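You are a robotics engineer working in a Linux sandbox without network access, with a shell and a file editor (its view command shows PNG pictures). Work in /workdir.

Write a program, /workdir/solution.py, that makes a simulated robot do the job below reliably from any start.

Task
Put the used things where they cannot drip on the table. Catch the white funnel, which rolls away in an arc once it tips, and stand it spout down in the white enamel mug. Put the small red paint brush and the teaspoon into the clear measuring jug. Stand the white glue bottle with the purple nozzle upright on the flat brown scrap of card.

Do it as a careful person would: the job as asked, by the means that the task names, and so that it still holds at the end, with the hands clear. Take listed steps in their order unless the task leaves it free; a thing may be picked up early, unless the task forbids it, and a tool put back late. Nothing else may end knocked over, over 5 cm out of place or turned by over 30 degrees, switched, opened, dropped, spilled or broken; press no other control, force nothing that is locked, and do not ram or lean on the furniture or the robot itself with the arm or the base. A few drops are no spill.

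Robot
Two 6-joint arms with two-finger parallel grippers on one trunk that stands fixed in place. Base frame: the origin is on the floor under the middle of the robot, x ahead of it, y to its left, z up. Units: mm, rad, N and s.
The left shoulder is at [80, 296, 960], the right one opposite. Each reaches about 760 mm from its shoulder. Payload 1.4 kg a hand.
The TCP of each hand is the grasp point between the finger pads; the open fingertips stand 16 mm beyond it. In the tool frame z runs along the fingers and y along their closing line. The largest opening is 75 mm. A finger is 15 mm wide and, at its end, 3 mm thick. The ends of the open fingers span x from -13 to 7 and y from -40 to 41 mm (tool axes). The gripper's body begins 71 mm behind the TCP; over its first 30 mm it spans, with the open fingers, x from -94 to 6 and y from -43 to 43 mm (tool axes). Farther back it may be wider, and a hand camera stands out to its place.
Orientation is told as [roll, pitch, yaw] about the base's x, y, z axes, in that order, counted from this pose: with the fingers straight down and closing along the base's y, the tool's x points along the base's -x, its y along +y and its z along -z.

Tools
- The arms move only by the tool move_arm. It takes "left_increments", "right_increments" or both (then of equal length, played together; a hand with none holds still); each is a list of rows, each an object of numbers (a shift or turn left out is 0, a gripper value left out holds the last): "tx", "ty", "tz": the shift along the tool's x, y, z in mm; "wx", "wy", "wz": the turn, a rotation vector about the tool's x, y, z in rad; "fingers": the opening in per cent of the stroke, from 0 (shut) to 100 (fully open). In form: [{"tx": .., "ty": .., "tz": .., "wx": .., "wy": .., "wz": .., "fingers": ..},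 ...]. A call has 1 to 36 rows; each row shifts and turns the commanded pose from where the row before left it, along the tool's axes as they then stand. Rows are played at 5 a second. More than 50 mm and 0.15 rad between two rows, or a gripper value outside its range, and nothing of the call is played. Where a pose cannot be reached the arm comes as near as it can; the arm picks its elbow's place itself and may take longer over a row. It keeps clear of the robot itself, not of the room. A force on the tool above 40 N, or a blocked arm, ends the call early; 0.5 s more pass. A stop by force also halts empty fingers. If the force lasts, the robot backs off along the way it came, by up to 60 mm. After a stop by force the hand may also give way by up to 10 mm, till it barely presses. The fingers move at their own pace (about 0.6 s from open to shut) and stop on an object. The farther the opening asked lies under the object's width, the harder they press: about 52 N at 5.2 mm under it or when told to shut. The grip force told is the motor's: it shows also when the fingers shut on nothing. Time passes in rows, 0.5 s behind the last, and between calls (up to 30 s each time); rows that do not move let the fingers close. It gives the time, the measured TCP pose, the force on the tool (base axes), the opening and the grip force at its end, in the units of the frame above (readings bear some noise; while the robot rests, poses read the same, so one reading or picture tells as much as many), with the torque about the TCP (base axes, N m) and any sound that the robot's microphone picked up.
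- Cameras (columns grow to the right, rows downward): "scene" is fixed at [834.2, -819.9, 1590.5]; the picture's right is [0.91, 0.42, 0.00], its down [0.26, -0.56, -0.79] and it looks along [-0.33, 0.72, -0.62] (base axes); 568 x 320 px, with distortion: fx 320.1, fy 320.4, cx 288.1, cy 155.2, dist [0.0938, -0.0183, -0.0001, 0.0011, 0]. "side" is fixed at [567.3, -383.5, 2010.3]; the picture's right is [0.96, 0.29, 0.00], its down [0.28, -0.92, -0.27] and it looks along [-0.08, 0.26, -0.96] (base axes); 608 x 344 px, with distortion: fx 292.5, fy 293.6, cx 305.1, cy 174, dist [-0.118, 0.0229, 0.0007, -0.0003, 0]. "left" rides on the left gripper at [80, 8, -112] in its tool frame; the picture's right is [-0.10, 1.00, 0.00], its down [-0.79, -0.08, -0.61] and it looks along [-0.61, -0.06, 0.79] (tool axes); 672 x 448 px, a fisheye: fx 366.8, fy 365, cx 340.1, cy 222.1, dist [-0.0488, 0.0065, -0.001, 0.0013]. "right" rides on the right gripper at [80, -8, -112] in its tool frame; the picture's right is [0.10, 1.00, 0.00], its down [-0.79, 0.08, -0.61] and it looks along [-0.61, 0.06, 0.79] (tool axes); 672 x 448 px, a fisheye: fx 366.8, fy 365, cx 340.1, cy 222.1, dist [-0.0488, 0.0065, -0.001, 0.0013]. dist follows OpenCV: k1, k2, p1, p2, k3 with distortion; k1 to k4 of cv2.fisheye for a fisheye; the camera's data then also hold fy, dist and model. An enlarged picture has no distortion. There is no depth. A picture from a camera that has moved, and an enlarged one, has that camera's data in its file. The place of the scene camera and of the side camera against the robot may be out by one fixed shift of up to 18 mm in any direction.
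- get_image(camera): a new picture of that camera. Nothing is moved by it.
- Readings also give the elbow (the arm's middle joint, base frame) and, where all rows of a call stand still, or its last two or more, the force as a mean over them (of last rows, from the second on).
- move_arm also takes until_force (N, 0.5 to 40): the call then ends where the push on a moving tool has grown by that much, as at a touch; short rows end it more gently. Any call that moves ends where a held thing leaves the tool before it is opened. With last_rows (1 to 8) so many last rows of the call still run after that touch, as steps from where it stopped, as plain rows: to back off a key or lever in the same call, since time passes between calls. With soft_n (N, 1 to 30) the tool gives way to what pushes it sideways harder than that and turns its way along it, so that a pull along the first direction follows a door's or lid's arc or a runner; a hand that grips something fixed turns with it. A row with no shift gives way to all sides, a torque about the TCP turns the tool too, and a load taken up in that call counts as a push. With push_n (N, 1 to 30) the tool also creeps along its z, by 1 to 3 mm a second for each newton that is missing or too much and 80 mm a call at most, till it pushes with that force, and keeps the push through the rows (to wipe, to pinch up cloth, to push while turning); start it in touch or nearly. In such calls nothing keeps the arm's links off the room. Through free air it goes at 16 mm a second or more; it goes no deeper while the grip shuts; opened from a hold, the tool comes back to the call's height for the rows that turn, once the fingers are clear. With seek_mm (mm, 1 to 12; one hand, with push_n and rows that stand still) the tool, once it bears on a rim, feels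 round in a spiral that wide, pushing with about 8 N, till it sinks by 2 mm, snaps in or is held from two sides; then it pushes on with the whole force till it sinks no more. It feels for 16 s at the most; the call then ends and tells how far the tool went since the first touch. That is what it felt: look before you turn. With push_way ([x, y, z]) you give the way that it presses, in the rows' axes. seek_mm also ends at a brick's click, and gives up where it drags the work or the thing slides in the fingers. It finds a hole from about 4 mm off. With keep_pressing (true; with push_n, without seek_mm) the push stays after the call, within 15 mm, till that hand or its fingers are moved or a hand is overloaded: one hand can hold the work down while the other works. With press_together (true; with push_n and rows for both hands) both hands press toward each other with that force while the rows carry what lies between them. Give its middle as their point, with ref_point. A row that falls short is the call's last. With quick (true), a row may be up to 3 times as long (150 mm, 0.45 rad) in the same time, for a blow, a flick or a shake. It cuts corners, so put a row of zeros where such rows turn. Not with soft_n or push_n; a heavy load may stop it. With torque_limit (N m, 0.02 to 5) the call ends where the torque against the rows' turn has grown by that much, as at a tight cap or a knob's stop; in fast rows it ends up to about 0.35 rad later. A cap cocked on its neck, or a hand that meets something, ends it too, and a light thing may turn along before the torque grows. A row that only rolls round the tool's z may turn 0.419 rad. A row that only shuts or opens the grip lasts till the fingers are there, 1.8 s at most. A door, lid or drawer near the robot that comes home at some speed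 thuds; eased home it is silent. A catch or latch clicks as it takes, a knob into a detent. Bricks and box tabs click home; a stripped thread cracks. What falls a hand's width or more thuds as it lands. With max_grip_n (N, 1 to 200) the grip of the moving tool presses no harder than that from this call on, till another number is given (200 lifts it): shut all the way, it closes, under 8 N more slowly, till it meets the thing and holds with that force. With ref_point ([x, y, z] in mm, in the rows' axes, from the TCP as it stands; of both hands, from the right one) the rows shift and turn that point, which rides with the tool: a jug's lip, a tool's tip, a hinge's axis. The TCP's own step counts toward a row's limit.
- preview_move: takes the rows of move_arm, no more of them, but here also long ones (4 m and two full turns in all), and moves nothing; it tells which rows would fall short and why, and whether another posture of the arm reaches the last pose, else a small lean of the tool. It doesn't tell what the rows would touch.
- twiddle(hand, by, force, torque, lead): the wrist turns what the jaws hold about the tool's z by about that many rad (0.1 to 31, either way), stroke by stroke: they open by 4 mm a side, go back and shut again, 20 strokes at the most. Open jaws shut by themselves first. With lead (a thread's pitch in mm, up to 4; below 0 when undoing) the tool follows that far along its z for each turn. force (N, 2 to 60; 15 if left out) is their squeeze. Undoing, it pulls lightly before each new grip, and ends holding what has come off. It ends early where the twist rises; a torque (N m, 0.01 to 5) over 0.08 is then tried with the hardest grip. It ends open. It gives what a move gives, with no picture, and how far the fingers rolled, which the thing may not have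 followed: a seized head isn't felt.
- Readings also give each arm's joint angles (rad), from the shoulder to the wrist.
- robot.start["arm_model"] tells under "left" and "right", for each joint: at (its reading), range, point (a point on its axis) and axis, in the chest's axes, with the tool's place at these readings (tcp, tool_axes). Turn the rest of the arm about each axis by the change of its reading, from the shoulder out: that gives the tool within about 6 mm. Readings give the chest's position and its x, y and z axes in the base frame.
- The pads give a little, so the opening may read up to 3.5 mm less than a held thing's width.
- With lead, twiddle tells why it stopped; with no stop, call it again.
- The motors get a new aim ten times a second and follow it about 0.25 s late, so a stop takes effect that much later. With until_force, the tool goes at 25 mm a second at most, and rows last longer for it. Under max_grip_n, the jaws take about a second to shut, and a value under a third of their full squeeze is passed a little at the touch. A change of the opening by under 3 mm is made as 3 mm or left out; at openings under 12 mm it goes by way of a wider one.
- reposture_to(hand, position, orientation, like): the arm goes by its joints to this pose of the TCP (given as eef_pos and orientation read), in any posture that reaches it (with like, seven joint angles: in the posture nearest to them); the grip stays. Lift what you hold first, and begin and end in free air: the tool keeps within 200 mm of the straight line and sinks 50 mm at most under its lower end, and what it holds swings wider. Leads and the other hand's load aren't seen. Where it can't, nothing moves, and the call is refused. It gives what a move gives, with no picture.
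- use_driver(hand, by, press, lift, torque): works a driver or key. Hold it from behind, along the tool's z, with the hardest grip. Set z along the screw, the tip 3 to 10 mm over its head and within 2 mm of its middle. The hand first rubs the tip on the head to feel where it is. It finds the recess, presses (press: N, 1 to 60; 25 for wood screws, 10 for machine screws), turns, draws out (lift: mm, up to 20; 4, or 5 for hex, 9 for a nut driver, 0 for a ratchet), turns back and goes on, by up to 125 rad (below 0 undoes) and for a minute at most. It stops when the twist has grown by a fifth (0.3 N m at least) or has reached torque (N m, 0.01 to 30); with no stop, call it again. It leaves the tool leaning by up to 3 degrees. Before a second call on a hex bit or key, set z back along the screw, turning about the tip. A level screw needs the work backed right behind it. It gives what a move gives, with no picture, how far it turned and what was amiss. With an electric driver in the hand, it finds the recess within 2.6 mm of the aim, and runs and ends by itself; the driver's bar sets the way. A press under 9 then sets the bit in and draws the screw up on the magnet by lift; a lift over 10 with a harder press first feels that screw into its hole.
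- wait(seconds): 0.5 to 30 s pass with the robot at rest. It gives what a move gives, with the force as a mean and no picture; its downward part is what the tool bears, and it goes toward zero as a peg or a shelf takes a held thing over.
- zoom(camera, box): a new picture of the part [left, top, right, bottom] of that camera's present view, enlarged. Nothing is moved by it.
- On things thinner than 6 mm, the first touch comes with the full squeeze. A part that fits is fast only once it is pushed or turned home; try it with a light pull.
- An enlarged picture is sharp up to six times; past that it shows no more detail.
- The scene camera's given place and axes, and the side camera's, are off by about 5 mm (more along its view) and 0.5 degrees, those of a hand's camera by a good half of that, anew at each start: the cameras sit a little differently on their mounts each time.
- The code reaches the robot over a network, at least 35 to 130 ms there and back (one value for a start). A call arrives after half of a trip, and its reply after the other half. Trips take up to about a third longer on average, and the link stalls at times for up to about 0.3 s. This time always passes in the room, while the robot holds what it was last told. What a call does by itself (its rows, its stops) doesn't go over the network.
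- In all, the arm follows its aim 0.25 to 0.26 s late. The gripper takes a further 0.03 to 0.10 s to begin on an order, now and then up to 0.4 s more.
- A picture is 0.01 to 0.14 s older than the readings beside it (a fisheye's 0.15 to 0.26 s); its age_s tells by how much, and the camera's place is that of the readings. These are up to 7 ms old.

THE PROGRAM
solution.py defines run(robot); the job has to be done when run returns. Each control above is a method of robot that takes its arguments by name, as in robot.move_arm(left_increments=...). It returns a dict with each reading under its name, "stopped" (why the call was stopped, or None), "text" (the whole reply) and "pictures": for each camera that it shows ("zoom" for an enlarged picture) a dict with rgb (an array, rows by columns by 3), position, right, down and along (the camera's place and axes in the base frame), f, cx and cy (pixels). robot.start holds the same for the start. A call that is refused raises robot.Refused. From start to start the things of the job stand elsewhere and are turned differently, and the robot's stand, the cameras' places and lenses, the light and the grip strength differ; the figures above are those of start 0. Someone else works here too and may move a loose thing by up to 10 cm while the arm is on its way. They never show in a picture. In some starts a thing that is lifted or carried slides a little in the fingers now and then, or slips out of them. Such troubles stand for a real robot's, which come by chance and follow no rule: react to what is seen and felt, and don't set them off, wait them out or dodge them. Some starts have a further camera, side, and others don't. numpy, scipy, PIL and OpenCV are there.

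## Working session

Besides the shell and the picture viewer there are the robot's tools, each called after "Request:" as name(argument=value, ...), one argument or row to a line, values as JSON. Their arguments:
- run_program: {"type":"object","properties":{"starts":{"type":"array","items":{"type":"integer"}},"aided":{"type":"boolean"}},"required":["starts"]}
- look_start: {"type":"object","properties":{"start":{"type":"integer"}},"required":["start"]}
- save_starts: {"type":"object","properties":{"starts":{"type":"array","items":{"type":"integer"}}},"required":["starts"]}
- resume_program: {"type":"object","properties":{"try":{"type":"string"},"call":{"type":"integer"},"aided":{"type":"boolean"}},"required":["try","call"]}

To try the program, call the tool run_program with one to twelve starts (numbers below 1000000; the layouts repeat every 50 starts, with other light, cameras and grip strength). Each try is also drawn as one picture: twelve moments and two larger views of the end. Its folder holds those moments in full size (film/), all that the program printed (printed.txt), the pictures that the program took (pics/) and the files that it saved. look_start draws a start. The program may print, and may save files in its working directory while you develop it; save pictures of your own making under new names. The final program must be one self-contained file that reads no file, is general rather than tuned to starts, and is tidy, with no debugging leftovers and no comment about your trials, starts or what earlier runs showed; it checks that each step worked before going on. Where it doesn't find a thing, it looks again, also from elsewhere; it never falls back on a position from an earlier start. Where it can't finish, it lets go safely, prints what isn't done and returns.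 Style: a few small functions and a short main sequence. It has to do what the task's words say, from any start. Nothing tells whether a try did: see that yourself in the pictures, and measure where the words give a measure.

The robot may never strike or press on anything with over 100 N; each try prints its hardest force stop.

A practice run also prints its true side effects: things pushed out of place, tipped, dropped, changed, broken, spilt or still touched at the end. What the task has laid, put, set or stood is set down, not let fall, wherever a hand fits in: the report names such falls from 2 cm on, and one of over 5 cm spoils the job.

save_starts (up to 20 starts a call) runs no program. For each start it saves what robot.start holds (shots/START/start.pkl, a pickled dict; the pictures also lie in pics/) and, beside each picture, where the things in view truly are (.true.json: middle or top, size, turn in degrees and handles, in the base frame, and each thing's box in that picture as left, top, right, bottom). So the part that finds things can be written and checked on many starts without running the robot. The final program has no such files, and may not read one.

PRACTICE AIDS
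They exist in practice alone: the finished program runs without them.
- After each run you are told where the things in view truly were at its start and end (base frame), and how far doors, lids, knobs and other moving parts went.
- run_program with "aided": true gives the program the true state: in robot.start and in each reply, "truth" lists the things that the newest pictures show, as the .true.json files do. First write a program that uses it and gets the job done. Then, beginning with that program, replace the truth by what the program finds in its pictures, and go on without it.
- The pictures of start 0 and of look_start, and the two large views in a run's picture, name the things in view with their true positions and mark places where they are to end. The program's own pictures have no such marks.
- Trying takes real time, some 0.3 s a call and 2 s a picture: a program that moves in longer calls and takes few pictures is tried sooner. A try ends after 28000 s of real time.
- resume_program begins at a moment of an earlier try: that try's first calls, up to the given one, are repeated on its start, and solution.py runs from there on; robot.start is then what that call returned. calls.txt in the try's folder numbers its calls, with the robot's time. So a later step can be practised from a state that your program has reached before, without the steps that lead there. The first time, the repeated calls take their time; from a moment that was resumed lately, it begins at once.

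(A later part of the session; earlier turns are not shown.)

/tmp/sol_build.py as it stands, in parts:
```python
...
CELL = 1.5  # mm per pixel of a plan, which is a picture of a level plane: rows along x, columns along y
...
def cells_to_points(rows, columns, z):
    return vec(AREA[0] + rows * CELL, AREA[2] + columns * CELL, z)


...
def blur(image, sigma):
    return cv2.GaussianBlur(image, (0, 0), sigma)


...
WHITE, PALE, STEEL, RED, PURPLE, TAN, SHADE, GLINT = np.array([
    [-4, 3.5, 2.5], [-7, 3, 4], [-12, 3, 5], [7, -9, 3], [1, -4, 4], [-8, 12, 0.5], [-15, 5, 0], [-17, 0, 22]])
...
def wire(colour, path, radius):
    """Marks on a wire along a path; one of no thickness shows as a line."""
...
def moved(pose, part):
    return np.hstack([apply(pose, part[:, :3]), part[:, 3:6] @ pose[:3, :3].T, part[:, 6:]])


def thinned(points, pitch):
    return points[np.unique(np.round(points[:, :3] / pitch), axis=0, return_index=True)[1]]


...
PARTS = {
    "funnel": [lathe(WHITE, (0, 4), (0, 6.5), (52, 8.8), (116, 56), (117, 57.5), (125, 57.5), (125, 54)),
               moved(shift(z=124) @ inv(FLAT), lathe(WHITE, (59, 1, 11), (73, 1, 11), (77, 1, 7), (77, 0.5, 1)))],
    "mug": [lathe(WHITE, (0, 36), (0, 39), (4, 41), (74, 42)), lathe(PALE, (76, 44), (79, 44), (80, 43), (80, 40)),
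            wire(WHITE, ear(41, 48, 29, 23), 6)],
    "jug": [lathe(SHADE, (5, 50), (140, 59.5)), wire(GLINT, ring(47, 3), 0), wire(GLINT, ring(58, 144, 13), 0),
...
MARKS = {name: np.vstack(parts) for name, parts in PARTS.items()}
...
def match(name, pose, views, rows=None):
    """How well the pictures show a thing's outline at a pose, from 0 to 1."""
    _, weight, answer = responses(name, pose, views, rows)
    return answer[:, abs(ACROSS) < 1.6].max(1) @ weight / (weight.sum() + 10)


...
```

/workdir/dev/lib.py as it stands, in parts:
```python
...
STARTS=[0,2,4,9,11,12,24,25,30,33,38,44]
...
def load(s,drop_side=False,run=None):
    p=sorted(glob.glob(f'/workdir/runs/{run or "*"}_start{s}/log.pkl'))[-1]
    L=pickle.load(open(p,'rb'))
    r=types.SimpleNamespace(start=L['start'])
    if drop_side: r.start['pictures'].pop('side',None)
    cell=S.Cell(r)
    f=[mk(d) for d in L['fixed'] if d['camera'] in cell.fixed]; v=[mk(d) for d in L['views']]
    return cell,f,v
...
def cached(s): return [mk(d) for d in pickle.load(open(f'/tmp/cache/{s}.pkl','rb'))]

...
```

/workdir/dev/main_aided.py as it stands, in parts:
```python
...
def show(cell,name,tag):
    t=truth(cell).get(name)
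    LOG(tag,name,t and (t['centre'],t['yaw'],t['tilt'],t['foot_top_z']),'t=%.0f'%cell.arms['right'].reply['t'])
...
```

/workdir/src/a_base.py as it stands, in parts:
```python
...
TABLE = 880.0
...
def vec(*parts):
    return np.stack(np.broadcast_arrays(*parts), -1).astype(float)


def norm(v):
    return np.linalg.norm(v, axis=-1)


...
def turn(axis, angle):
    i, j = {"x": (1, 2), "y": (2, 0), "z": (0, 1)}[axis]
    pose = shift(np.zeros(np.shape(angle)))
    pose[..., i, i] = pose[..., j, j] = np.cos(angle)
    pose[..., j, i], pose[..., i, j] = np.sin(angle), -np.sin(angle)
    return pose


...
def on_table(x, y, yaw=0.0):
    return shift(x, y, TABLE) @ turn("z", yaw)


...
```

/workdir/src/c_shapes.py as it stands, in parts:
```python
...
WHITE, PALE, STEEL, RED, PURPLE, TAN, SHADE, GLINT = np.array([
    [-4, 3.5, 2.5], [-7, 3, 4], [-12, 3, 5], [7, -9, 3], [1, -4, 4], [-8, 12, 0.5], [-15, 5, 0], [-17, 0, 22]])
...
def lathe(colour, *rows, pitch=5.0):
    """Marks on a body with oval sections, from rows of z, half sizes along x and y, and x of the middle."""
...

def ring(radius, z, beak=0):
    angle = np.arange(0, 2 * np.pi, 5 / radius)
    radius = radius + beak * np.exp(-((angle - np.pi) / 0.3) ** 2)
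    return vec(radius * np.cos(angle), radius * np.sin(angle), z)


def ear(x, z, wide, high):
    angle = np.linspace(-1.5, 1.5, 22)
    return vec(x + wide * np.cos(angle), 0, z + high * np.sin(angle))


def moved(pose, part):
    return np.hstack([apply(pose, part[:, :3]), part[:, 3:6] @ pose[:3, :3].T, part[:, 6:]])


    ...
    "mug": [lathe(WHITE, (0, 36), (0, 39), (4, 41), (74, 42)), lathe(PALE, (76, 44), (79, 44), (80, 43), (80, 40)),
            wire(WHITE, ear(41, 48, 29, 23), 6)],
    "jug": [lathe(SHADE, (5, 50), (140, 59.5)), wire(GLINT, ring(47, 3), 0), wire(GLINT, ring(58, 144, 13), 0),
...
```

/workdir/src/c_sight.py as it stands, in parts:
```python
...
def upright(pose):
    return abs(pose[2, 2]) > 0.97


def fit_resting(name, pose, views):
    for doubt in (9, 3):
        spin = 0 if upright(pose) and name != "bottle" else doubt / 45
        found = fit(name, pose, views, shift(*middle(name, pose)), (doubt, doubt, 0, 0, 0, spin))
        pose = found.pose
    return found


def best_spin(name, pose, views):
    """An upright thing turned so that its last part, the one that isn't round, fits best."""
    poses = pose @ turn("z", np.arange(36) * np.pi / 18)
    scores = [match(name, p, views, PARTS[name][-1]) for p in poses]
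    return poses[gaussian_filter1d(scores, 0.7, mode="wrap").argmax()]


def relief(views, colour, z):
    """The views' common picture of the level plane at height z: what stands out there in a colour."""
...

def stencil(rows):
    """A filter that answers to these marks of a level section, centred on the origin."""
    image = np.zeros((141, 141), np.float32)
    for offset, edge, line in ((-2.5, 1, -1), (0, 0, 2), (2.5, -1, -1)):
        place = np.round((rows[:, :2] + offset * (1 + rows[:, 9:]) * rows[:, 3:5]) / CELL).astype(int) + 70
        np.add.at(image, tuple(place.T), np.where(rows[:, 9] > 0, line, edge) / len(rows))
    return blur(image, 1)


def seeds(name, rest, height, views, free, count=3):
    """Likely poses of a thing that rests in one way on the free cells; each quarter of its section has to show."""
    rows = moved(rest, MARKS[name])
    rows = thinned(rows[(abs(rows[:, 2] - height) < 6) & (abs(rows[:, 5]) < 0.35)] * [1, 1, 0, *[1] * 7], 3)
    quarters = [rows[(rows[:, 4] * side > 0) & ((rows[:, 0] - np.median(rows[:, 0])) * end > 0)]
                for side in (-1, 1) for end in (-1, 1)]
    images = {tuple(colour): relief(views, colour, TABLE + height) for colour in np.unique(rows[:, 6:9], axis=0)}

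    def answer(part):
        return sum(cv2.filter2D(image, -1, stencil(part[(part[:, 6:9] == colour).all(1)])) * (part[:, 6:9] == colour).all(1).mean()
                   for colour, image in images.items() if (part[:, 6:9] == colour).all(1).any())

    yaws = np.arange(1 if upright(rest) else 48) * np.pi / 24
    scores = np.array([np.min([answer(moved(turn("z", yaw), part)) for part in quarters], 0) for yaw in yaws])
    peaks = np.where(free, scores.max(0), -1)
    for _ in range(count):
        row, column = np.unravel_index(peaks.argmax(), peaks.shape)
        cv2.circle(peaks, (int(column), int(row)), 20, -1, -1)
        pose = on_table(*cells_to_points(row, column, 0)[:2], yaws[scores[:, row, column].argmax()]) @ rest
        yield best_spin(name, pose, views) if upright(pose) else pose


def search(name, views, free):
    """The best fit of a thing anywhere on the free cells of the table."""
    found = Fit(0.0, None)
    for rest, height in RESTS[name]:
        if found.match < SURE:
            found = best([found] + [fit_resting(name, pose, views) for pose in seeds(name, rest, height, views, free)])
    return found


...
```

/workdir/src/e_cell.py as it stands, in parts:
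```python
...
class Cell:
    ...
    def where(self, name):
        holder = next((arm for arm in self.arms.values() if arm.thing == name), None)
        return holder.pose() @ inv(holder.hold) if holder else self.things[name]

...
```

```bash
SPOUT = Family(by_spout, (24, 30), ANY, (1.6, 2.7), (-1, 1), opening=60, width=(7, 21))
RIM = Family(by_rim, (0.7, 5.6), (-0.6, 0.6), (-1, 1), opening=42, width=(1.5, 14))
GRIPS = {
    "funnel": [RIM, SPOUT],
    "brush": [Family(by_handle, (146, 152), (-0.45, 0.45), (1.0, 2.2), (-1, 1), opening=55, width=(10, 29))],
    "spoon": [Family(by_handle, (112, 122), (-0.45, 0.45), (1.0, 2.2), (-1, 1), opening=32, width=(1.5, 12))],
    "bottle": [Family(by_body, (75, 94), (-1.6, 1.6), (-1, 1), opening=75, width=(32, 48)),
               Family(by_cap, ANY, (0.5, 1.6), (-1, 1), opening=70, width=(22, 34))],
}


def stood(x, y, z, azimuth, lean, spin):
    return shift(x, y, z) @ turn("z", azimuth) @ turn("y", lean) @ turn("z", spin)


def in_mug(azimuth, lean, spin):
    return stood(0, 0, 7, azimuth, lean, spin), 0


def in_jug(x, y, z, azimuth, lean, spin):
    return stood(x, y, z, azimuth, lean, spin), 0.5 * (z - 8)


def on_card(x, y, spin):
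    return inv(RESTS["card"][0][0]) @ stood(x, y, 3, 0, 0, spin), 0.15 * abs(x) + 0.6 * abs(y)


GOALS = {"mug": Family(in_mug, ANY, (0, 0.06), ANY, base="mug", rise=92, sway=0.7),
         "jug": Family(in_jug, (-36, 36), (-36, 36), (8, 30), ANY, (0, 0.6), ANY, base="jug", rise=158, sway=0.5),
         "card": Family(on_card, (-24, 24), (-14, 14), ANY, base="card", rise=60, sway=0.1)}


def offered(taker):
    """The funnel in the air between the arms, its mouth toward the taker."""
    def make(x, y, z, azimuth, lean, spin):
        side = SIDE[taker.hand]
        return stood(x, side * y, z, side * azimuth, lean, spin), 8 * abs(azimuth - 2.3) + 8 * abs(lean - 1.4)
    return Family(make, (440, 520), (-70, 10), (1080, 1180), (1.9, 2.6), (1.0, 1.8), ANY, base=None, rise=0, sway=0)


def handy(name, taker):
    """On the table before the taker, with the thing's x axis crosswise if it lies, lengthwise if it stands."""
    def make(x, y, yaw, way):
        dx, dy, way = x - 60, y - 300 * SIDE[taker.hand], (way > 0) * (len(RESTS[name]) - 1)
        askew = abs(np.cos(yaw - np.arctan2(dy, dx) + np.pi / 2 * (name == "bottle"))) * (name != "funnel")
        rests = np.array([rest for rest, _ in RESTS[name]])
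        return on_table(x, y, yaw) @ shift(z=1) @ rests[way], 30 * askew + 0.15 * abs(np.hypot(dx, dy) - 430) + 25 * way
    return Family(make, (430, 560), (-450, 450), ANY, (-1, 1), base=None, rise=50, sway=0)


def frame(cell, goal):
    return cell.things[goal.base] if goal.base else shift()


def above_table(tool):
    """Draw tool poses back till the fingertips are no lower than the table."""
    tips = apply(tool, vec([7, 7, -8, -8], [6, -6, 6, -6], 16))[..., 2].min(-1)
    return tool @ shift(z=-np.minimum(np.maximum(TABLE - tips, 0) / np.maximum(-tool[..., 2, 2], 0.3), 16))


def raised(arm, thing, rise, sway):
    """A thing's poses lifted, and leant about its origin toward the arm."""
    x, y, z = thing[:, :3, 3].T
    pivot = shift(x, y, z) @ turn("z", np.arctan2(y - 300 * SIDE[arm.hand], x - 60))
    return shift(z=rise) @ pivot @ turn("y", -sway) @ inv(pivot) @ thing


def safety(space, tool, hover, load=None):
    """How much room, in mm, the arm has at these tool poses, behind them and on the way up to hover."""
    way = between(tool, hover, np.linspace(0, 1, 4))
    q = inverse(space.arm.hand, np.concatenate([way, [tool @ BACK]]))
    room = np.minimum(100 * joint_room(q).min(0), 16)
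    good = room > 2
    room[good] = np.minimum(room[good], space.hand_room(q[:, good], FINGER_BALLS, 14).min(0) + 2)
    if load is not None:
        good = room > 2
        room[good] = np.minimum(room[good], 1.5 * space.gaps(apply(way[:, good], load[good]), 1, 11).min((0, 2)))
    return room - 30 * (~good)


def plan(cell, arm, name, grip, goal):
    """The best way to take a thing, unless it is held already, and to bring it to a goal. No way has merit -inf."""
    pose, base, count, points = cell.where(name), frame(cell, goal), len(grip.low), thinned(SHAPES[name], 11)
    here, there = Space(arm, cell.cloud(arm), grip.opening), Space(arm, cell.cloud(arm, name), grip.opening)

    def weigh(x):
        (hold, cost), (down, extra) = grip(x[:, :count]), goal(x[:, count:-1])
        room, sway = np.full((2, len(x)), 16.0), np.clip(x[:, -1], 0, 1) * goal.sway
        if arm.thing:
            hold, cost = np.array([arm.hold] * len(x)), 0
        else:
            tool = above_table(pose @ hold)
            hold, room[0] = inv(pose) @ tool, safety(here, tool, LIFT @ tool)
        above, good = raised(arm, base @ down, goal.rise, sway), room[0] > 2
        room[1] = -200
        room[1, good] = safety(there, (base @ down @ hold)[good], (above @ hold)[good], apply(inv(hold[good]), points))
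        merit = (room + 5 * np.minimum(room - 5, 0)).sum(0) - cost - extra - 5 * sway
        return merit, room.min(0), hold, down, inv(base) @ above

    x = evolve(lambda x: weigh(x)[0], RNG.uniform(size=(2000, count + len(goal.low) + 1)), 0.16, 10, 200)[0]
    merit, room, *poses = (column[0] for column in weigh(x[None]))
    return Plan(merit if room > 3 else -np.inf, arm, name, grip, goal, *poses)


def choose(cell, name):
    """A plan that brings a thing to its place; else one that hands it over, or lays it where it is easier to take."""
    near = cell.arms["left" if cell.things[HOME[name]][1, 3] > 0 else "right"]
    ways = list(product(cell.arms.values(), GRIPS[name]))
    stages = [[(arm, grip, GOALS[HOME[name]]) for arm, grip in ways],
              [(cell.other(near), SPOUT, offered(near))] * (name == "funnel"),
              [(arm, grip, handy(name, cell.other(near) if name == "funnel" else near)) for arm, grip in ways]]
    plans = []
    for stage, options in enumerate(stages):
        plans += [plan(cell, arm, name, grip, goal) for arm, grip, goal in options]
        enough = -15 * cell.laid[name] if stage < 2 else -np.inf
        if best(plans).merit > enough:
            return best(plans)
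    raise Trouble(f"no way to take the {name}")
E
cat > src/h_skills.py <<'E'


# ---------------------------------------------------------------- steps

IN_HAND = (7, 2, 7, 0.03, 0.15, 0.03)  # how far a thing may be from where it was gripped, in tool axes
LEANS = {"funnel": [(-10, 0.3)], "brush": [(-36, 0.57), (-10, 0.42), (20, 0.22)], "spoon": [(-40, 0.72), (-5, 0.42)]}


def around(*poses):
    return np.vstack([pose[:3, 3] + 120 * BALL for pose in poses])


def check_hold(cell, arm, views):
    """See that the thing is still held, and how it now sits between the fingers."""
    if not arm.holding():
        raise Trouble(f"the {arm.thing} is no longer held")
    tool, found = arm.pose(), Fit(-1, None)
    for pivot in (0, 0.3, -0.3, 0.6, -0.6, 0.9, -0.9, 1.2, -1.2):
        if found.match < SURE:
            other = fit(arm.thing, tool @ turn("y", pivot) @ inv(arm.hold), views, tool, IN_HAND)
            found = best([found, other._replace(match=other.match - 0.06 * (pivot != 0))])
    if found.match > 0.25:
        arm.hold = inv(found.pose) @ tool


def sight(cell, arm, name):
    """Where a thing is that the arm is about to take, as its own camera sees it."""
    views, giver = cell.look(around(cell.where(name))), cell.other(arm)
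    if giver.thing:
        check_hold(cell, giver, views)
    else:
        cell.locate(name, views)
    own, pose = next(view for view in views if view.camera == arm.hand), cell.where(name)
    found = fit(name, pose, [own], shift(*middle(name, pose)), (4, 4, 3, 0, 0, 0))
    if not own.charted and found.match > SEEN:
        arm.trim = pose @ inv(found.pose) @ arm.trim
    return pose


def take(cell, job):
    """Approach the thing in two stages with a look after each, and close the fingers on it."""
    arm, planned = job.arm, cell.where(job.name) @ job.hold
    arm.fingers(job.grip.opening)
    cell.travel(arm, inverse(arm.hand, planned @ BACK))
    arm.grip = job.grip
    for short, speed, nudges in ((22, 60, 1), (0, 30, 4)):
        pose = sight(cell, arm, job.name)
        tool = above_table(pose @ job.hold)
        if gap(tool, planned) > 15:
            raise Trouble(f"the {job.name} has moved")
        arm.reach(tool @ shift(z=-short), speed, nudges)
    arm.fingers(0)
    if not arm.holding():
        raise Trouble(f"the fingers missed the {job.name}")
    hold = inv(pose) @ arm.pose()
    arm.thing, arm.hold = job.name, hold @ shift(y=(inv(hold) @ job.hold)[1, 3])


def lift(cell, arm):
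    arm.reach(LIFT @ arm.pose(), 60, 1)
    check_hold(cell, arm, cell.look(around(arm.pose())))


def check_way(cell, job, pose):
    """Look at the held thing and its goal. Returns the tool pose that now brings it to a pose in the goal's frame."""
    views = cell.look(around(job.arm.pose(), frame(cell, job.goal) @ job.down))
    check_hold(cell, job.arm, views)
    if job.goal.base:
        cell.locate(job.goal.base, views)
    return frame(cell, job.goal) @ pose @ job.arm.hold


def carry(cell, arm, goal):
    """Bring the held thing above a goal, anew whenever the goal or the hold turns out to have changed."""
    for _ in range(4):
        job = plan(cell, arm, arm.thing, arm.grip, goal)
        if job.merit == -np.inf:
            raise Trouble(f"no way to bring the {arm.thing} to its goal")
        planned = frame(cell, goal) @ job.above @ job.hold
        cell.travel(arm, inverse(arm.hand, planned))
        arm.reach(planned, 60, 1)
        tool = check_way(cell, job, job.above)
        if gap(tool, planned) < 12:
            arm.reach(tool, 60, 1)
            return job
    raise Trouble(f"the {arm.thing} does not keep still")


def let_go(arm):
    """Open the fingers and draw back along them."""
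    grip, arm.grip, arm.thing = arm.grip, None, None
    arm.fingers(grip.opening)
    arm.slide(arm.solve(arm.pose() @ BACK))


def set_down(cell, job):
    """Lower the thing, look once more, rest its weight and let go."""
    arm, near = job.arm, between(job.down, job.above, 20 / job.goal.rise)
    arm.reach(frame(cell, job.goal) @ near @ arm.hold, 60, 1)
    planned = frame(cell, job.goal) @ job.down @ arm.hold
    tool = check_way(cell, job, job.down)
    if gap(tool, planned) > 25:
        arm.reach(frame(cell, job.goal) @ job.above @ job.hold, 60, 1)
        raise Trouble(f"the {job.name} or its goal has moved")
    arm.reach(shift(z=3) @ tool, 30, 2)
    arm.slide(arm.solve(shift(z=-3) @ tool), 30)
    cell.things[job.name] = frame(cell, job.goal) @ job.down
    let_go(arm)


def hand_over(cell, giver, goal):
    """The other arm takes the offered funnel by its rim."""
    taker = cell.other(giver)
    job = plan(cell, taker, giver.thing, RIM, goal)
    if job.merit == -np.inf:
        raise Trouble(f"no way to hand the {job.name} over")
    take(cell, job)
    let_go(giver)
    cell.park(giver)
    check_hold(cell, taker, cell.look(around(taker.pose())))
    return taker


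def in_place(cell, name):
    """Whether a thing that was let go at its goal is seen there. If not, it is looked for on the table."""
    home = cell.things[HOME[name]]
    views = cell.look(around(home))
    if name == "bottle":
        cell.locate(name, views)
        foot = (RESTS["card"][0][0] @ inv(home) @ cell.things[name])[:2, 3]
        return upright(cell.things[name]) and (abs(foot) < (45, 28)).all()
    poses = [home @ turn("z", azimuth) @ stood(x, 0, 5, 0, lean, 0)
             for azimuth in np.arange(12) * np.pi / 6 for x, lean in LEANS[name]]
    found = best(fit(name, pose, views, pose @ shift(z=80), (9, 9, 4, 0.12, 0.12, 0.4)) for pose in poses)
    if found.match < SURE:
        stray = search(name, cell.look(), cell.free_cells(name))
        if stray.match > max(found.match, 0.45):
            cell.things[name] = stray.pose
            return False
    cell.things[name] = found.pose
    return found.match > 0.2


def deliver(cell, name):
    """One go at a thing: to its place, or to where it is easier to take."""
    job, goal = choose(cell, name), GOALS[HOME[name]]
    take(cell, job)
    lift(cell, job.arm)
    job = carry(cell, job.arm, job.goal)
    if not job.goal.rise:
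        job = carry(cell, hand_over(cell, job.arm, goal), goal)
    set_down(cell, job)
    cell.park(job.arm)
    if job.goal is not goal:
        cell.laid[name] += 1
    elif in_place(cell, name):
        cell.done.add(name)


def recover(cell):
    """Get both hands empty and out of the way; what is still held is laid on the table first."""
    for arm in sorted(cell.arms.values(), key=lambda arm: arm.thing is not None):
        if arm.thing and arm.holding():
            set_down(cell, carry(cell, arm, handy(arm.thing, arm)))
        if arm.grip:
            let_go(arm)
        cell.park(arm)


def update(cell):
    """Find the things again: from where the arms are parked, else from all sides."""
    try:
        if cell.fixtures is UNSEEN:
            return cell.survey()
        views = cell.look()
        for name in cell.loose():
            cell.locate(name, views)
    except Trouble:
        cell.survey()


def run(robot):
    cell = Cell(robot)
    cell.raise_arms()
    for name in HOME:
        for _ in range(7):
            try:
                recover(cell)
                update(cell)
                deliver(cell, name)
            except Trouble as trouble:
                print(trouble)
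            if name in cell.done:
                break
    recover(cell)
    for name in HOME:
        if name not in cell.done:
            print(f"Not done: the {name} is not in its place.")
E
sed -i 's/self.things, self.done = {}, set()/self.things, self.done, self.laid = {}, set(), dict.fromkeys(HOME, 0)/' src/e_cell.py
cat > dev/hooks.py <<'E'

# ================= development hooks (not part of the final program)
import pickle as _pk, time as _tm, traceback as _tb
_LOGF=open('log.txt','w'); _N=[0]; _CELL=[None]; _TRUTH={}; _T0=_tm.time()
_NAMES={'funnel':'funnel','mug':'enamel mug','jug':'measuring jug','bottle':'glue bottle','brush':'paint brush','spoon':'teaspoon','card':'scrap card'}
def _fmt(x):
    if isinstance(x,np.ndarray): return '['+' '.join('%.1f'%v if abs(v)<100 else '%.0f'%v for v in x.ravel())+']'
    if isinstance(x,float): return '%.2f'%x
    return str(x)
def LOG(*a):
    c=_CELL[0]; t=max(x.reply['t'] for x in c.arms.values()) if c else 0
    print('%4.0f %4.0f'%(t,_tm.time()-_T0),*map(_fmt,a),file=_LOGF,flush=True)
def _centre(name,pose):
    p=SHAPES[name]; return apply(pose,((p.min(0)+p.max(0))/2)[None])[0]
def _vs(name,pose):
    t=_TRUTH.get(_NAMES[name])
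    if not t: return ''
    return 'err '+_fmt(_centre(name,pose)-np.array(t['centre']))+' true tilt %s yaw %s low %.0f'%(t['tilt'],t['yaw'],t['foot_top_z'][0]-880)
class _Robot:
    def __init__(s,r): s._r=r; s.start=r.start; s.Refused=r.Refused
    def __getattr__(s,k):
        f=getattr(s._r,k)
        def g(**kw):
            r=f(**kw); t=r.get('truth') if k in('zoom','get_image') else None
            if t: _TRUTH.update({x['name']:x for x in (t['things'] if isinstance(t,dict) else t)})
            if k=='move_arm':
                for key in r:
                    if 'sound' in key or 'heard' in key: LOG('   SOUND',key,r[key])
            return r
        return g
def _dump(views,tag):
    c=_CELL[0]; _N[0]+=1
    vs=[{**{k:v for k,v in x.__dict__.items() if k not in('cues','rgb','clear')},'jpg':cv2.imencode('.jpg',x.rgb,[1,96,cv2.IMWRITE_JPEG_SAMPLING_FACTOR,cv2.IMWRITE_JPEG_SAMPLING_FACTOR_444])[1],'png':cv2.imencode('.png',np.clip(x.clear,0,FAR).astype(np.uint16))[1]} for x in views]
    _pk.dump(dict(tag=tag,views=vs,truth=dict(_TRUTH),things=dict(c.things),done=set(c.done),built=None if c.built is None else np.packbits(c.built),arms={h:dict(pose=a.pose(),joints=a.joints(),offset=a.offset,mount=a.mount,thing=a.thing,hold=a.hold,width=a.width()) for h,a in c.arms.items()}),open('look%03d.pkl'%_N[0],'wb'))
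def _wrap(owner,key,after=None,before=None):
    f=getattr(owner,key) if isinstance(owner,type) else owner[key]
    def g(*a,**k):
        m=before(*a,**k) if before else None
        try: r=f(*a,**k)
        except Trouble as e:
            if not getattr(e,'told',0): LOG('!! TROUBLE in',key,':',e); e.told=1
            raise
        if after: after(m,r,*a,**k)
        return r
    if isinstance(owner,type): setattr(owner,key,g)
    else: owner[key]=g
_G=globals()
_wrap(Cell,'__init__',lambda m,r,c,robot:_CELL.__setitem__(0,c))
def _a_look(m,r,c,*a):
    tag=[f.name for f in _tb.extract_stack() if f.name not in('g','_a_look','<lambda>')][-2:]
    _dump(r,tag); LOG('  look',_N[0],*tag,len(r),*[('%s %s'%(h[0],_fmt(x.pose()[:3,3]-forward(h,x.joints())[:3,3])) if v.charted else h[0]+' --') for (h,x),v in zip(c.arms.items(),r)])
_wrap(Cell,'look',_a_look,lambda *a:_TRUTH.clear())
def _a_built(m,r,views): _dump(views,['survey']); LOG('survey dumped',_N[0],len(views))
_wrap(_G,'built_up',_a_built)
_LAST=[]
_wrap(_G,'fit_resting',lambda m,r,*a:_LAST.append(r))
def _b_loc(c,n,v): _LAST.clear(); return c.things.get(n)
def _a_loc(old,r,c,n,v):
    ms=[f.match for f in _LAST if f.pose is c.things[n]]; far=[f.match for f in _LAST if norm(middle(n,f.pose)-middle(n,c.things[n]))>25]
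    LOG('   locate',n,float(ms[0]),'first %.2f false %.2f'%(_LAST[0].match,max(far,default=0)) if len(_LAST)>1 else '','moved %.1f'%norm(middle(n,old)-middle(n,c.things[n])) if old is not None else middle(n,c.things[n]),_vs(n,c.things[n]))
_wrap(Cell,'locate',_a_loc,_b_loc)
_FITS=[]
_wrap(_G,'fit',lambda m,r,*a,**k:_FITS.append(r))
def _b_hold(c,a,v): _FITS.clear(); return a.hold
def _a_hold(old,r,c,a,v):
    d=to_six(inv(a.hold)@old); LOG('   hold',a.thing,'w',float(a.width()),'m',' '.join('%.2f'%f.match for f in _FITS),'change',d[:3],np.degrees(d[3:]),_vs(a.thing,c.where(a.thing)),'est tilt %.0f'%np.degrees(np.arccos(c.where(a.thing)[2,2])))
_wrap(_G,'check_hold',_a_hold,_b_hold)
_wrap(_G,'sight',lambda m,r,c,a,n:LOG('   own view',float(_FITS[-1].match),middle(n,_FITS[-1].pose)-middle(n,r)))
def _a_plan(m,r,c,*a):
    if r.merit>-np.inf: LOG(' plan',r.name,r.arm.hand,r.grip.make.__name__,r.goal.base or r.goal.rise,float(r.merit),'tool z',(c.where(r.name)@r.hold)[:3,2],(frame(c,r.goal)@r.down@r.hold)[:3,2],'down',(frame(c,r.goal)@r.down)[:3,3],(frame(c,r.goal)@r.down)[:3,2])
_wrap(_G,'plan',_a_plan)
_wrap(Arm,'reach',lambda m,r,a,goal,*x:LOG('    reach',a.hand[0],goal[:3,3]-a.pose()[:3,3],'gap %.1f'%gap(goal,a.pose()),'bias',np.degrees(a.aimed_joints()-a.joints())))
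_wrap(Arm,'fingers',lambda m,r,a,o:LOG('    fingers',a.hand[0],o,float(a.width())))
_wrap(Arm,'send'); _wrap(Space,'route',lambda m,r,*a:LOG('    route',len(r)))
for _k in ('take','lift','carry','set_down','hand_over','let_go','deliver','choose'):
    _wrap(_G,_k,None,lambda *a,_k=_k:LOG(_k.upper(),*[x for x in a if isinstance(x,str)],*[(x.arm.hand,x.grip.make.__name__,x.goal.base) for x in a if isinstance(x,Plan)]))
def _a_in(m,r,c,n): LOG('IN_PLACE',n,r,'best %.2f'%max([f.match for f in _FITS if f.pose is c.things[n]] or [0]),_vs(n,c.things[n]),'est tilt %.0f'%np.degrees(np.arccos(c.things[n][2,2])))
_wrap(_G,'in_place',_a_in,lambda *a:_FITS.clear())
_run=run
def run(robot):
    try: _run(_Robot(robot))
    except BaseException: LOG(_tb.format_exc()); raise
    LOG('END')
E
cat > build.sh <<'E'
#!/bin/sh
cd /workdir; if [ "$1" = final ]; then cat src/*.py > solution.py; else cat src/*.py dev/hooks.py > solution.py; fi; python -m py_compile solution.py && rm -rf __pycache__
E
chmod +x build.sh; ./build.sh; cd dev; cat > t_seek.py <<'E'
from lib import *
for s in STARTS[int(sys.argv[1])::2]:
    V=cached(s); o=[]
    if len(sys.argv)>2: V=[v for v in V if v.camera in sys.argv[2].split(',')]
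    t=time.time(); cell=load(s)[0]; cell.built=built_up(V)
    for name in PARTS:
        try:
            cell.locate(name,V); p=cell.things[name]; T=true_pose(s,name)@RESTS[name][0][0]
            o.append('%s %.2f d%.0f a%.0f'%(name[:3],match(name,p,V),norm(middle(name,p)-middle(name,T)),np.degrees(norm(to_six(inv(p)@T)[3:]))))
        except Trouble as e: o.append(str(e))
    print(s,' | '.join(o),'%.0fs'%(time.time()-t),flush=True)
E
export OMP_NUM_THREADS=1 OPENBLAS_NUM_THREADS=1; (python t_seek.py 0 scene,left,right > /tmp/o0.txt 2>&1 & python t_seek.py 1 > /tmp/o1.txt 2>&1; wait); cat /tmp/o0.txt /tmp/o1.txt
```

```text
Traceback (most recent call last):
  File "/workdir/dev/t_seek.py", line 8, in <module>
    cell.locate(name,V); p=cell.things[name]; T=true_pose(s,name)@RESTS[name][0][0]
    ~~~~~~~~~~~^^^^^^^^
  File "/tmp/sol_build.py", line 938, in locate
    other = search(name, views, self.free_cells(name))
  File "/tmp/sol_build.py", line 616, in search
    found = best([found] + [fit_resting(name, pose, views) for pose in seeds(name, rest, height, views, free)])
                                                                       ~~~~~^^^^^^^^^^^^^^^^^^^^^^^^^^^^^^^^^
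  File "/tmp/sol_build.py", line 602, in seeds
    scores = np.array([np.min([answer(moved(turn("z", yaw), part)) for part in quarters], 0) for yaw in yaws])
                       ~~~~~~^^^^^^^^^^^^^^^^^^^^^^^^^^^^^^^^^^^^^^^^^^^^^^^^^^^^^^^^^^^^^^^
ValueError: setting an array element with a sequence. The requested array has an inhomogeneous shape after 1 dimensions. The detected shape was (4,) + inhomogeneous part.
Traceback (most recent call last):
  File "/workdir/dev/t_seek.py", line 8, in <module>
    cell.locate(name,V); p=cell.things[name]; T=true_pose(s,name)@RESTS[name][0][0]
    ~~~~~~~~~~~^^^^^^^^
  File "/tmp/sol_build.py", line 938, in locate
    other = search(name, views, self.free_cells(name))
  File "/tmp/sol_build.py", line 616, in search
    found = best([found] + [fit_resting(name, pose, views) for pose in seeds(name, rest, height, views, free)])
                                                                       ~~~~~^^^^^^^^^^^^^^^^^^^^^^^^^^^^^^^^^
  File "/tmp/sol_build.py", line 602, in seeds
    scores = np.array([np.min([answer(moved(turn("z", yaw), part)) for part in quarters], 0) for yaw in yaws])
                       ~~~~~~^^^^^^^^^^^^^^^^^^^^^^^^^^^^^^^^^^^^^^^^^^^^^^^^^^^^^^^^^^^^^^^
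ValueError: setting an array element with a sequence. The requested array has an inhomogeneous shape after 1 dimensions. The detected shape was (4,) + inhomogeneous part.
```

```bash
cd /workdir; python - <<'E'
p='src/c_sight.py'; s=open(p).read()
a=s.index('def stencil(rows)'); b=s.index('def search(')
s=s[:a]+'''def stencil(rows):
    """A filter that answers to these marks of a level section, centred on the origin."""
    image = np.zeros((141, 141), np.float32)
    for offset, edge, line in ((-2.5, 1, -1), (0, 0, 2), (2.5, -1, -1)):
        place = np.round((rows[:, :2] + offset * (1 + rows[:, 9:]) * rows[:, 3:5]) / CELL).astype(int) + 70
        np.add.at(image, tuple(place.T), np.where(rows[:, 9] > 0, line, edge))
    return blur(image, 1)


def seeds(name, rest, height, views, free, count=3):
    """Likely poses of a thing that rests in one way on the free cells; each quarter of its section has to show."""
    rows = moved(rest, MARKS[name])
    rows = thinned(rows[(abs(rows[:, 2] - height) < 6) & (abs(rows[:, 5]) < 0.35)] * [1, 1, 0, *[1] * 7], 3)
    quarter = 2 * (rows[:, 0] > np.median(rows[:, 0])) + (rows[:, 1] > 0)
    colours, tint = np.unique(rows[:, 6:9], axis=0, return_inverse=True)
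    images = [relief(views, colour, TABLE + height) for colour in colours]

    def answer(yaw, part):
        return sum(cv2.filter2D(images[k], -1, stencil(moved(turn("z", yaw), rows[part & (tint == k)])))
                   for k in np.unique(tint[part])) / part.sum()

    yaws = np.arange(1 if upright(rest) else 48) * np.pi / 24
    scores = np.array([np.min([answer(yaw, quarter == k) for k in range(4)], 0) for yaw in yaws])
    peaks = np.where(free, scores.max(0), -1)
    for _ in range(count):
        row, column = np.unravel_index(peaks.argmax(), peaks.shape)
        cv2.circle(peaks, (int(column), int(row)), 20, -1, -1)
        pose = on_table(*cells_to_points(row, column, 0)[:2], yaws[scores[:, row, column].argmax()]) @ rest
        yield best_spin(name, pose, views) if upright(pose) else pose


'''+s[b:]
open(p,'w').write(s)
E
cd dev; export OMP_NUM_THREADS=1 OPENBLAS_NUM_THREADS=1; (python t_seek.py 0 scene,left,right > /tmp/o0.txt 2>&1 & python t_seek.py 1 > /tmp/o1.txt 2>&1; wait); cat /tmp/o0.txt /tmp/o1.txt | cut -c1-220 | tail -24
```

```text
0 fun 0.62 d2 a6 | mug 0.61 d2 a2 | jug 0.53 d5 a6 | bot 0.55 d2 a178 | bru 0.62 d4 a1 | spo 0.52 d5 a1 | car 0.62 d1 a179 20s
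4 fun 0.67 d5 a1 | mug 0.63 d5 a3 | jug 0.50 d7 a5 | bot 0.59 d4 a4 | bru 0.62 d8 a0 | spo 0.49 d6 a0 | car 0.67 d5 a179 22s
11 fun 0.62 d7 a6 | mug 0.59 d7 a5 | jug 0.55 d9 a3 | bot 0.56 d7 a178 | bru 0.68 d9 a0 | spo 0.64 d6 a1 | car 0.67 d7 a179 25s
24 fun 0.60 d11 a5 | mug 0.61 d10 a2 | jug 0.56 d16 a5 | bot 0.50 d9 a1 | bru 0.63 d14 a0 | spo 0.59 d12 a1 | car 0.67 d11 a179 26s
30 fun 0.63 d9 a2 | mug 0.62 d8 a1 | jug 0.53 d10 a1 | bot 0.49 d8 a177 | bru 0.64 d8 a1 | spo 0.54 d5 a0 | car 0.68 d10 a179 25s
38 fun 0.66 d9 a3 | mug 0.59 d8 a2 | jug 0.51 d13 a11 | bot 0.57 d7 a2 | bru 0.60 d8 a1 | spo 0.58 d8 a1 | car 0.66 d10 a179 20s
2 fun 0.67 d1 a2 | mug 0.54 d1 a3 | jug 0.59 d2 a0 | bot 0.56 d2 a180 | bru 0.66 d3 a0 | spo 0.67 d2 a1 | car 0.60 d2 a1 25s
9 fun 0.68 d6 a1 | mug 0.61 d8 a5 | jug 0.53 d23 a125 | bot 0.56 d5 a3 | bru 0.65 d7 a0 | spo 0.68 d7 a2 | car 0.69 d9 a0 25s
12 fun 0.67 d8 a2 | mug 0.55 d7 a0 | jug 0.56 d8 a1 | bot 0.47 d7 a177 | bru 0.71 d10 a1 | spo 0.59 d8 a1 | car 0.68 d9 a179 29s
25 fun 0.65 d11 a3 | mug 0.58 d15 a2 | jug 0.56 d8 a0 | bot 0.59 d16 a1 | bru 0.66 d8 a1 | spo 0.58 d11 a1 | car 0.56 d14 a2 25s
33 fun 0.65 d14 a6 | mug 0.64 d11 a2 | jug 0.52 d32 a116 | bot 0.57 d9 a2 | bru 0.69 d13 a0 | spo 0.62 d12 a2 | car 0.69 d15 a0 28s
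44 fun 0.67 d3 a1 | mug 0.62 d3 a2 | jug 0.57 d3 a1 | bot 0.56 d3 a178 | bru 0.60 d6 a0 | spo 0.56 d3 a1 | car 0.68 d3 a179 23s
```

```bash
cd /workdir/dev; cat > t_spin.py <<'E'
from lib import *
R=pickle.load(open('/tmp/cache/fits.pkl','rb'))
rim=PARTS['jug'][2]; beak=rim[rim[:,0]<-53]
strap=np.array([(62,0,131),(75,0,131),(86,0,127),(94,0,117),(97,0,100),(97,0,80),(96,0,60),(95,0,35)],float)
def dense(p,n=24): 
    r=np.r_[0,np.cumsum(norm(np.diff(p,axis=0)))]; return np.array([np.interp(np.linspace(0,r[-1],n),r,c) for c in p.T]).T
opts={'handle':PARTS['jug'][3],'beak':beak,'both':np.vstack([beak,PARTS['jug'][3]]),'glint':np.vstack([beak,wire(GLINT,dense(strap),8)]),'pale':np.vstack([beak,wire(PALE,dense(strap),8)])}
for s in STARTS[int(sys.argv[1])::2]:
  for cams in (('side','scene','left','right'),('scene','left','right')):
    V=[v for v in cached(s) if v.camera in cams]; o=[]
    T=R[s]['jug']
    for k,rows in opts.items():
        sc=gaussian_filter1d([match('jug',T@turn('z',a*np.pi/18),V,rows) for a in range(36)],0.7,mode='wrap')
        o.append('%s %.2f/%.2f'%(k,sc[[0,1,-1]].max(),sc[4:-3].max()))
    print(s,*o,flush=True)
E
export OMP_NUM_THREADS=1 OPENBLAS_NUM_THREADS=1; (python t_spin.py 0 > /tmp/o0.txt 2>&1 & python t_spin.py 1 > /tmp/o1.txt 2>&1; wait); cat /tmp/o0.txt /tmp/o1.txt | cut -c1-220 | tail -24
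```

```text
0 handle 0.37/0.21 beak 0.52/0.32 both 0.47/0.26 glint 0.49/0.31 pale 0.41/0.24
0 handle 0.35/0.21 beak 0.49/0.32 both 0.45/0.25 glint 0.46/0.30 pale 0.39/0.24
4 handle 0.27/0.20 beak 0.49/0.35 both 0.36/0.26 glint 0.52/0.28 pale 0.36/0.23
4 handle 0.26/0.16 beak 0.48/0.38 both 0.34/0.26 glint 0.53/0.29 pale 0.36/0.23
11 handle 0.34/0.19 beak 0.57/0.37 both 0.43/0.29 glint 0.49/0.33 pale 0.38/0.27
11 handle 0.33/0.17 beak 0.54/0.36 both 0.41/0.30 glint 0.48/0.34 pale 0.37/0.29
24 handle 0.35/0.18 beak 0.54/0.34 both 0.44/0.25 glint 0.48/0.33 pale 0.36/0.25
24 handle 0.36/0.22 beak 0.51/0.36 both 0.44/0.26 glint 0.47/0.32 pale 0.35/0.26
30 handle 0.32/0.23 beak 0.52/0.36 both 0.42/0.28 glint 0.50/0.33 pale 0.40/0.24
30 handle 0.28/0.27 beak 0.50/0.42 both 0.40/0.31 glint 0.48/0.35 pale 0.38/0.27
38 handle 0.29/0.18 beak 0.47/0.40 both 0.36/0.27 glint 0.48/0.33 pale 0.34/0.25
38 handle 0.27/0.17 beak 0.44/0.44 both 0.34/0.27 glint 0.48/0.34 pale 0.34/0.27
2 handle 0.37/0.18 beak 0.51/0.33 both 0.43/0.24 glint 0.45/0.33 pale 0.34/0.23
2 handle 0.38/0.20 beak 0.42/0.34 both 0.39/0.25 glint 0.39/0.30 pale 0.27/0.23
9 handle 0.35/0.22 beak 0.54/0.35 both 0.44/0.27 glint 0.50/0.35 pale 0.40/0.23
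9 handle 0.34/0.22 beak 0.51/0.40 both 0.43/0.29 glint 0.47/0.35 pale 0.38/0.23
12 handle 0.30/0.22 beak 0.53/0.37 both 0.41/0.28 glint 0.48/0.35 pale 0.37/0.25
12 handle 0.26/0.17 beak 0.46/0.32 both 0.35/0.26 glint 0.42/0.31 pale 0.31/0.23
25 handle 0.38/0.15 beak 0.53/0.29 both 0.47/0.22 glint 0.50/0.28 pale 0.39/0.21
25 handle 0.38/0.15 beak 0.51/0.30 both 0.46/0.21 glint 0.48/0.27 pale 0.36/0.21
33 handle 0.30/0.23 beak 0.59/0.40 both 0.44/0.29 glint 0.49/0.31 pale 0.40/0.25
33 handle 0.31/0.24 beak 0.58/0.41 both 0.45/0.28 glint 0.49/0.32 pale 0.40/0.25
44 handle 0.35/0.14 beak 0.51/0.33 both 0.41/0.26 glint 0.46/0.29 pale 0.32/0.24
44 handle 0.30/0.18 beak 0.38/0.32 both 0.34/0.30 glint 0.44/0.30 pale 0.29/0.28
```

```bash
cd /workdir; python - <<'E'
p='src/c_shapes.py'; s=open(p).read()
a=s.index('def ring('); b=s.index('def moved(')
s=s[:a]+'''def arc(radius, z, start=-np.pi, end=np.pi, beak=0):
    angle = np.arange(start, end, 5 / radius)
    radius = radius + beak * np.exp(-((angle - np.pi) / 0.3) ** 2)
    return vec(radius * np.cos(angle), radius * np.sin(angle), z)


def strap(*corners):
    """A path in the x-z plane."""
    run = np.r_[0, np.cumsum(norm(np.diff(corners, axis=0)))]
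    x, z = (np.interp(np.arange(0, run[-1], 5), run, column) for column in np.transpose(corners))
    return vec(x, 0, z)


'''+s[b:]
a=s.index('            wire(WHITE, ear('); b=s.index('    "bottle": [')
s=s[:a]+'''            wire(WHITE, strap((43, 25), (57, 28), (67, 38), (70, 48), (67, 58), (57, 68), (43, 71)), 6)],
    "jug": [lathe(SHADE, (5, 50), (140, 59.5)), wire(GLINT, arc(47, 3), 0), wire(GLINT, arc(58, 144, -2.6, 2.6), 0),
            np.vstack([wire(GLINT, arc(58, 144, 2.6, 3.7, 13), 0),
                       wire(GLINT, strap((62, 131), (75, 131), (86, 127), (94, 117), (97, 100), (95, 35)), 8)])],
'''+s[b:]
open(p,'w').write(s)
p='src/c_sight.py'; s=open(p).read()
s=s.replace('''        yield best_spin(name, pose, views) if upright(pose) else pose
''','''        yield best_spin(name, fit_resting(name, pose, views).pose, views) if upright(pose) else pose
''')
s=s.replace('''    poses = pose @ turn("z", np.arange(36) * np.pi / 18)
    scores = [match(name, p, views, PARTS[name][-1]) for p in poses]
''','''    poses = pose @ turn("z", np.arange(36) * np.pi / 18)
    scores = [match(name, spun, views, PARTS[name][-1]) for spun in poses]
''')
open(p,'w').write(s)
E
cd dev; export OMP_NUM_THREADS=1 OPENBLAS_NUM_THREADS=1; (python t_seek.py 1 scene,left,right > /tmp/o0.txt 2>&1 & python t_seek.py 0 > /tmp/o1.txt 2>&1; wait); cat /tmp/o0.txt /tmp/o1.txt | cut -c1-220 | tail -24; ../build.sh
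```

```text
2 fun 0.67 d1 a2 | mug 0.54 d2 a3 | jug 0.51 d2 a0 | bot 0.56 d2 a1 | bru 0.65 d3 a0 | spo 0.67 d1 a1 | car 0.58 d2 a179 28s
9 fun 0.67 d6 a1 | mug 0.61 d8 a5 | jug 0.54 d5 a5 | bot 0.53 d6 a177 | bru 0.64 d6 a0 | spo 0.67 d9 a2 | car 0.68 d9 a0 27s
12 fun 0.65 d7 a2 | mug 0.53 d7 a0 | jug 0.50 d7 a1 | the bottle is not to be seen | bru 0.69 d10 a1 | spo 0.59 d8 a0 | car 0.68 d8 a179 27s
25 fun 0.63 d11 a3 | mug 0.56 d15 a2 | jug 0.54 d8 a0 | bot 0.58 d16 a0 | bru 0.64 d8 a1 | spo 0.57 d12 a0 | car 0.50 d13 a2 24s
33 fun 0.63 d13 a4 | mug 0.60 d11 a2 | jug 0.55 d14 a4 | bot 0.53 d9 a177 | bru 0.67 d13 a0 | spo 0.62 d12 a2 | car 0.68 d15 a0 24s
44 fun 0.64 d3 a1 | mug 0.61 d1 a2 | jug 0.54 d3 a1 | bot 0.55 d2 a179 | bru 0.56 d6 a0 | spo 0.53 d3 a1 | car 0.69 d2 a1 25s
0 fun 0.62 d2 a4 | mug 0.62 d2 a2 | jug 0.60 d5 a4 | bot 0.55 d2 a1 | bru 0.64 d5 a1 | spo 0.53 d5 a1 | car 0.64 d1 a179 29s
4 fun 0.68 d5 a1 | mug 0.64 d5 a3 | jug 0.55 d6 a5 | bot 0.60 d4 a176 | bru 0.63 d8 a0 | spo 0.52 d6 a0 | car 0.68 d5 a179 29s
11 fun 0.65 d8 a4 | mug 0.59 d6 a5 | jug 0.58 d9 a3 | the bottle is not to be seen | bru 0.69 d9 a0 | spo 0.65 d8 a1 | car 0.69 d8 a1 34s
24 fun 0.61 d11 a5 | mug 0.62 d9 a2 | jug 0.59 d14 a5 | bot 0.51 d9 a179 | bru 0.65 d15 a1 | spo 0.59 d12 a1 | car 0.67 d12 a179 25s
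30 fun 0.65 d9 a2 | mug 0.63 d8 a1 | jug 0.58 d10 a1 | bot 0.48 d8 a177 | bru 0.65 d9 a1 | spo 0.57 d8 a0 | car 0.69 d11 a179 34s
38 fun 0.66 d10 a3 | mug 0.60 d8 a2 | jug 0.59 d12 a1 | bot 0.58 d6 a177 | bru 0.62 d9 a1 | spo 0.58 d8 a1 | car 0.66 d10 a179 27s
```

Request:
run_program(
  starts=[0,23],
  aided=true,
)

```text
start 0: the program ran to its end; ended at 815 s after 772 calls; force stops 0; side effects: scrap card was pushed out of place; picture: runs/014_start0/film.png
truly, at the start (base frame, mm): funnel middle [595.0, -95.0, 942.0], turned -54.0 degrees; enamel mug middle [624.0, 219.0, 920.0], turned 32.0 degrees; paint brush middle [488.0, -423.0, 887.0], turned 99.0 degrees; measuring jug middle [689.0, -387.0, 952.0], turned -26.0 degrees; teaspoon middle [414.0, -131.0, 887.0], turned 118.0 degrees; glue bottle middle [436.0, 322.0, 967.0], turned -177.0 degrees; scrap card middle [729.0, 40.0, 881.0], turned -90.0 degrees; sanding block middle [480.0, -700.0, 895.0], turned -90.0 degrees
truly, at the end (base frame, mm): funnel middle [607.0, 222.0, 946.0], turned 103.0 degrees; enamel mug middle [624.0, 219.0, 920.0], turned 32.0 degrees; paint brush middle [714.0, -390.0, 971.0], turned 169.0 degrees; measuring jug middle [689.0, -387.0, 952.0], turned -26.0 degrees; teaspoon middle [696.0, -372.0, 947.0], turned -170.0 degrees; glue bottle middle [640.0, -49.0, 970.0], turned 150.0 degrees; scrap card middle [640.0, -52.0, 881.0], turned -102.0 degrees
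truly, parts that move: cooler latch turns from 0 (shut) to 90 (open) degrees: -0 at the start, -0 to -0 on the way, -0 at the end; tool case clasp turns from 0 (shut) to 75 (open) degrees: 0 at the start, 0 to 0 on the way, 0 at the end; plain end carrying handle turns from 0 (shut) to 168 (open) degrees: -0 at the start, -0 to -0 on the way, -0 at the end; tool case lid turns from 0 (shut) to 105 (open) degrees: -0 at the start, -0 to -0 on the way, -0 at the end; cooler lid turns from 0 (shut) to 100 (open) degrees: -0 at the start, -0 to -0 on the way, -0 at the end; drain end carrying handle turns from 0 (shut) to 168 (open) degrees: -0 at the start, -0 to -0 on the way, -0 at the end
the right arm stopped: stopped in row 3 (right hand): the held thing left the tool; the commanded pose is now the measured one
something is in the way of the right arm
something is in the way of the right arm
the brush has moved
something is in the way of the left arm
solution.py:1393: RuntimeWarning: invalid value encountered in arccos
  def _a_in(m,r,c,n): LOG('IN_PLACE',n,r,'best %.2f'%max([f.match for f in _FITS if f.pose is c.things[n]] or [0]),_vs(n,c.things[n]),'est tilt %.0f'%np.degrees(np.arccos(c.things[n][2,2])))

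start 23: the program crashed; ended at 491 s after 494 calls; force stops 0; side effects: teaspoon is still touched; paint brush is still touched; picture: runs/014_start23/film.png
truly, at the start (base frame, mm): funnel middle [575.0, -95.0, 942.0], turned -103.0 degrees; enamel mug middle [608.0, 300.0, 920.0], turned -97.0 degrees; paint brush middle [442.0, -420.0, 887.0], turned -66.0 degrees; measuring jug middle [676.0, -268.0, 952.0], turned -178.0 degrees; teaspoon middle [481.0, -233.0, 887.0], turned 173.0 degrees; glue bottle middle [476.0, 222.0, 967.0], turned 70.0 degrees; scrap card middle [729.0, 90.0, 881.0], turned -90.0 degrees; sanding block middle [480.0, -650.0, 895.0], turned -90.0 degrees
truly, at the end (base frame, mm): funnel middle [617.0, 309.0, 946.0], turned -31.0 degrees; enamel mug middle [608.0, 300.0, 920.0], turned -97.0 degrees; paint brush middle [653.0, -268.0, 968.0], turned -2.0 degrees; measuring jug middle [668.0, -269.0, 955.0], turned -180.0 degrees; teaspoon middle [688.0, -278.0, 959.0], turned -37.0 degrees; glue bottle middle [476.0, 222.0, 967.0], turned 70.0 degrees; scrap card middle [729.0, 90.0, 881.0], turned -90.0 degrees; crumb of old foam middle [775.0, -110.0, 883.0], turned 30.0 degrees; bench brush middle [858.0, -115.0, 903.0], turned -86.0 degrees; plastic spreader middle [964.0, -288.0, 884.0], turned 28.0 degrees; clear zip bag middle [928.0, -445.0, 882.0]; cotton rag middle [761.0, -600.0, 881.0], its own corners [[690.0, -500.0, 881.0], [677.0, -687.0, 882.0], [827.0, -692.0, 888.0], [837.0, -510.0, 883.0]], 95% lying open; hanging loop middle [834.0, 37.0, 883.0]; crumb of old foam middle [1065.0, -222.0, 884.0], turned -70.0 degrees; marker pen middle [1063.0, -131.0, 889.0], turned -138.0 degrees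; sanding block middle [480.0, -650.0, 895.0], turned -90.0 degrees
truly, parts that move: cooler latch turns from 0 (shut) to 90 (open) degrees: -0 at the start, -0 to -0 on the way, -0 at the end; tool case clasp turns from 0 (shut) to 75 (open) degrees: 0 at the start, 0 to 0 on the way, 0 at the end; plain end carrying handle turns from 0 (shut) to 168 (open) degrees: -0 at the start, -0 to -0 on the way, -0 at the end; tool case lid turns from 0 (shut) to 105 (open) degrees: -0 at the start, -0 to -0 on the way, -0 at the end; cooler lid turns from 0 (shut) to 100 (open) degrees: -0 at the start, -0 to -0 on the way, -0 at the end; drain end carrying handle turns from 0 (shut) to 168 (open) degrees: -0 at the start, -0 to -0 on the way, -0 at the end
the funnel has moved
the fingers missed the spoon
the fingers missed the spoon
something is in the way of the right arm
no way to bring the spoon to its goal
no way to bring the spoon to its goal
no way to bring the spoon to its goal
no way to bring the spoon to its goal
no way to bring the spoon to its goal
no way to bring the spoon to its goal
no way to bring the spoon to its goal
no way to bring the spoon to its goal
no way to bring the spoon to its goal
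no way to bring the spoon to its goal
Traceback (most recent call last):
  File "solution.py", line 1397, in run
    try: _run(_Robot(robot))
         ~~~~^^^^^^^^^^^^^^^
  File "solution.py", line 1313, in run
    recover(cell)
    ~~~~~~~^^^^^^
  File "solution.py", line 1282, in recover
    set_down(cell, carry(cell, arm, handy(arm.thing, arm)))
                   ~~~~~^^^^^^^^^^^^^^^^^^^^^^^^^^^^^^^^^^
  File "solution.py", line 1355, in g
    try: r=f(*a,**k)
           ~^^^^^^^^
  File "solution.py", line 1196, in carry
    raise Trouble(f"no way to bring the {arm.thing} to its goal")
<run_path>.Trouble: no way to bring the spoon to its goal
```

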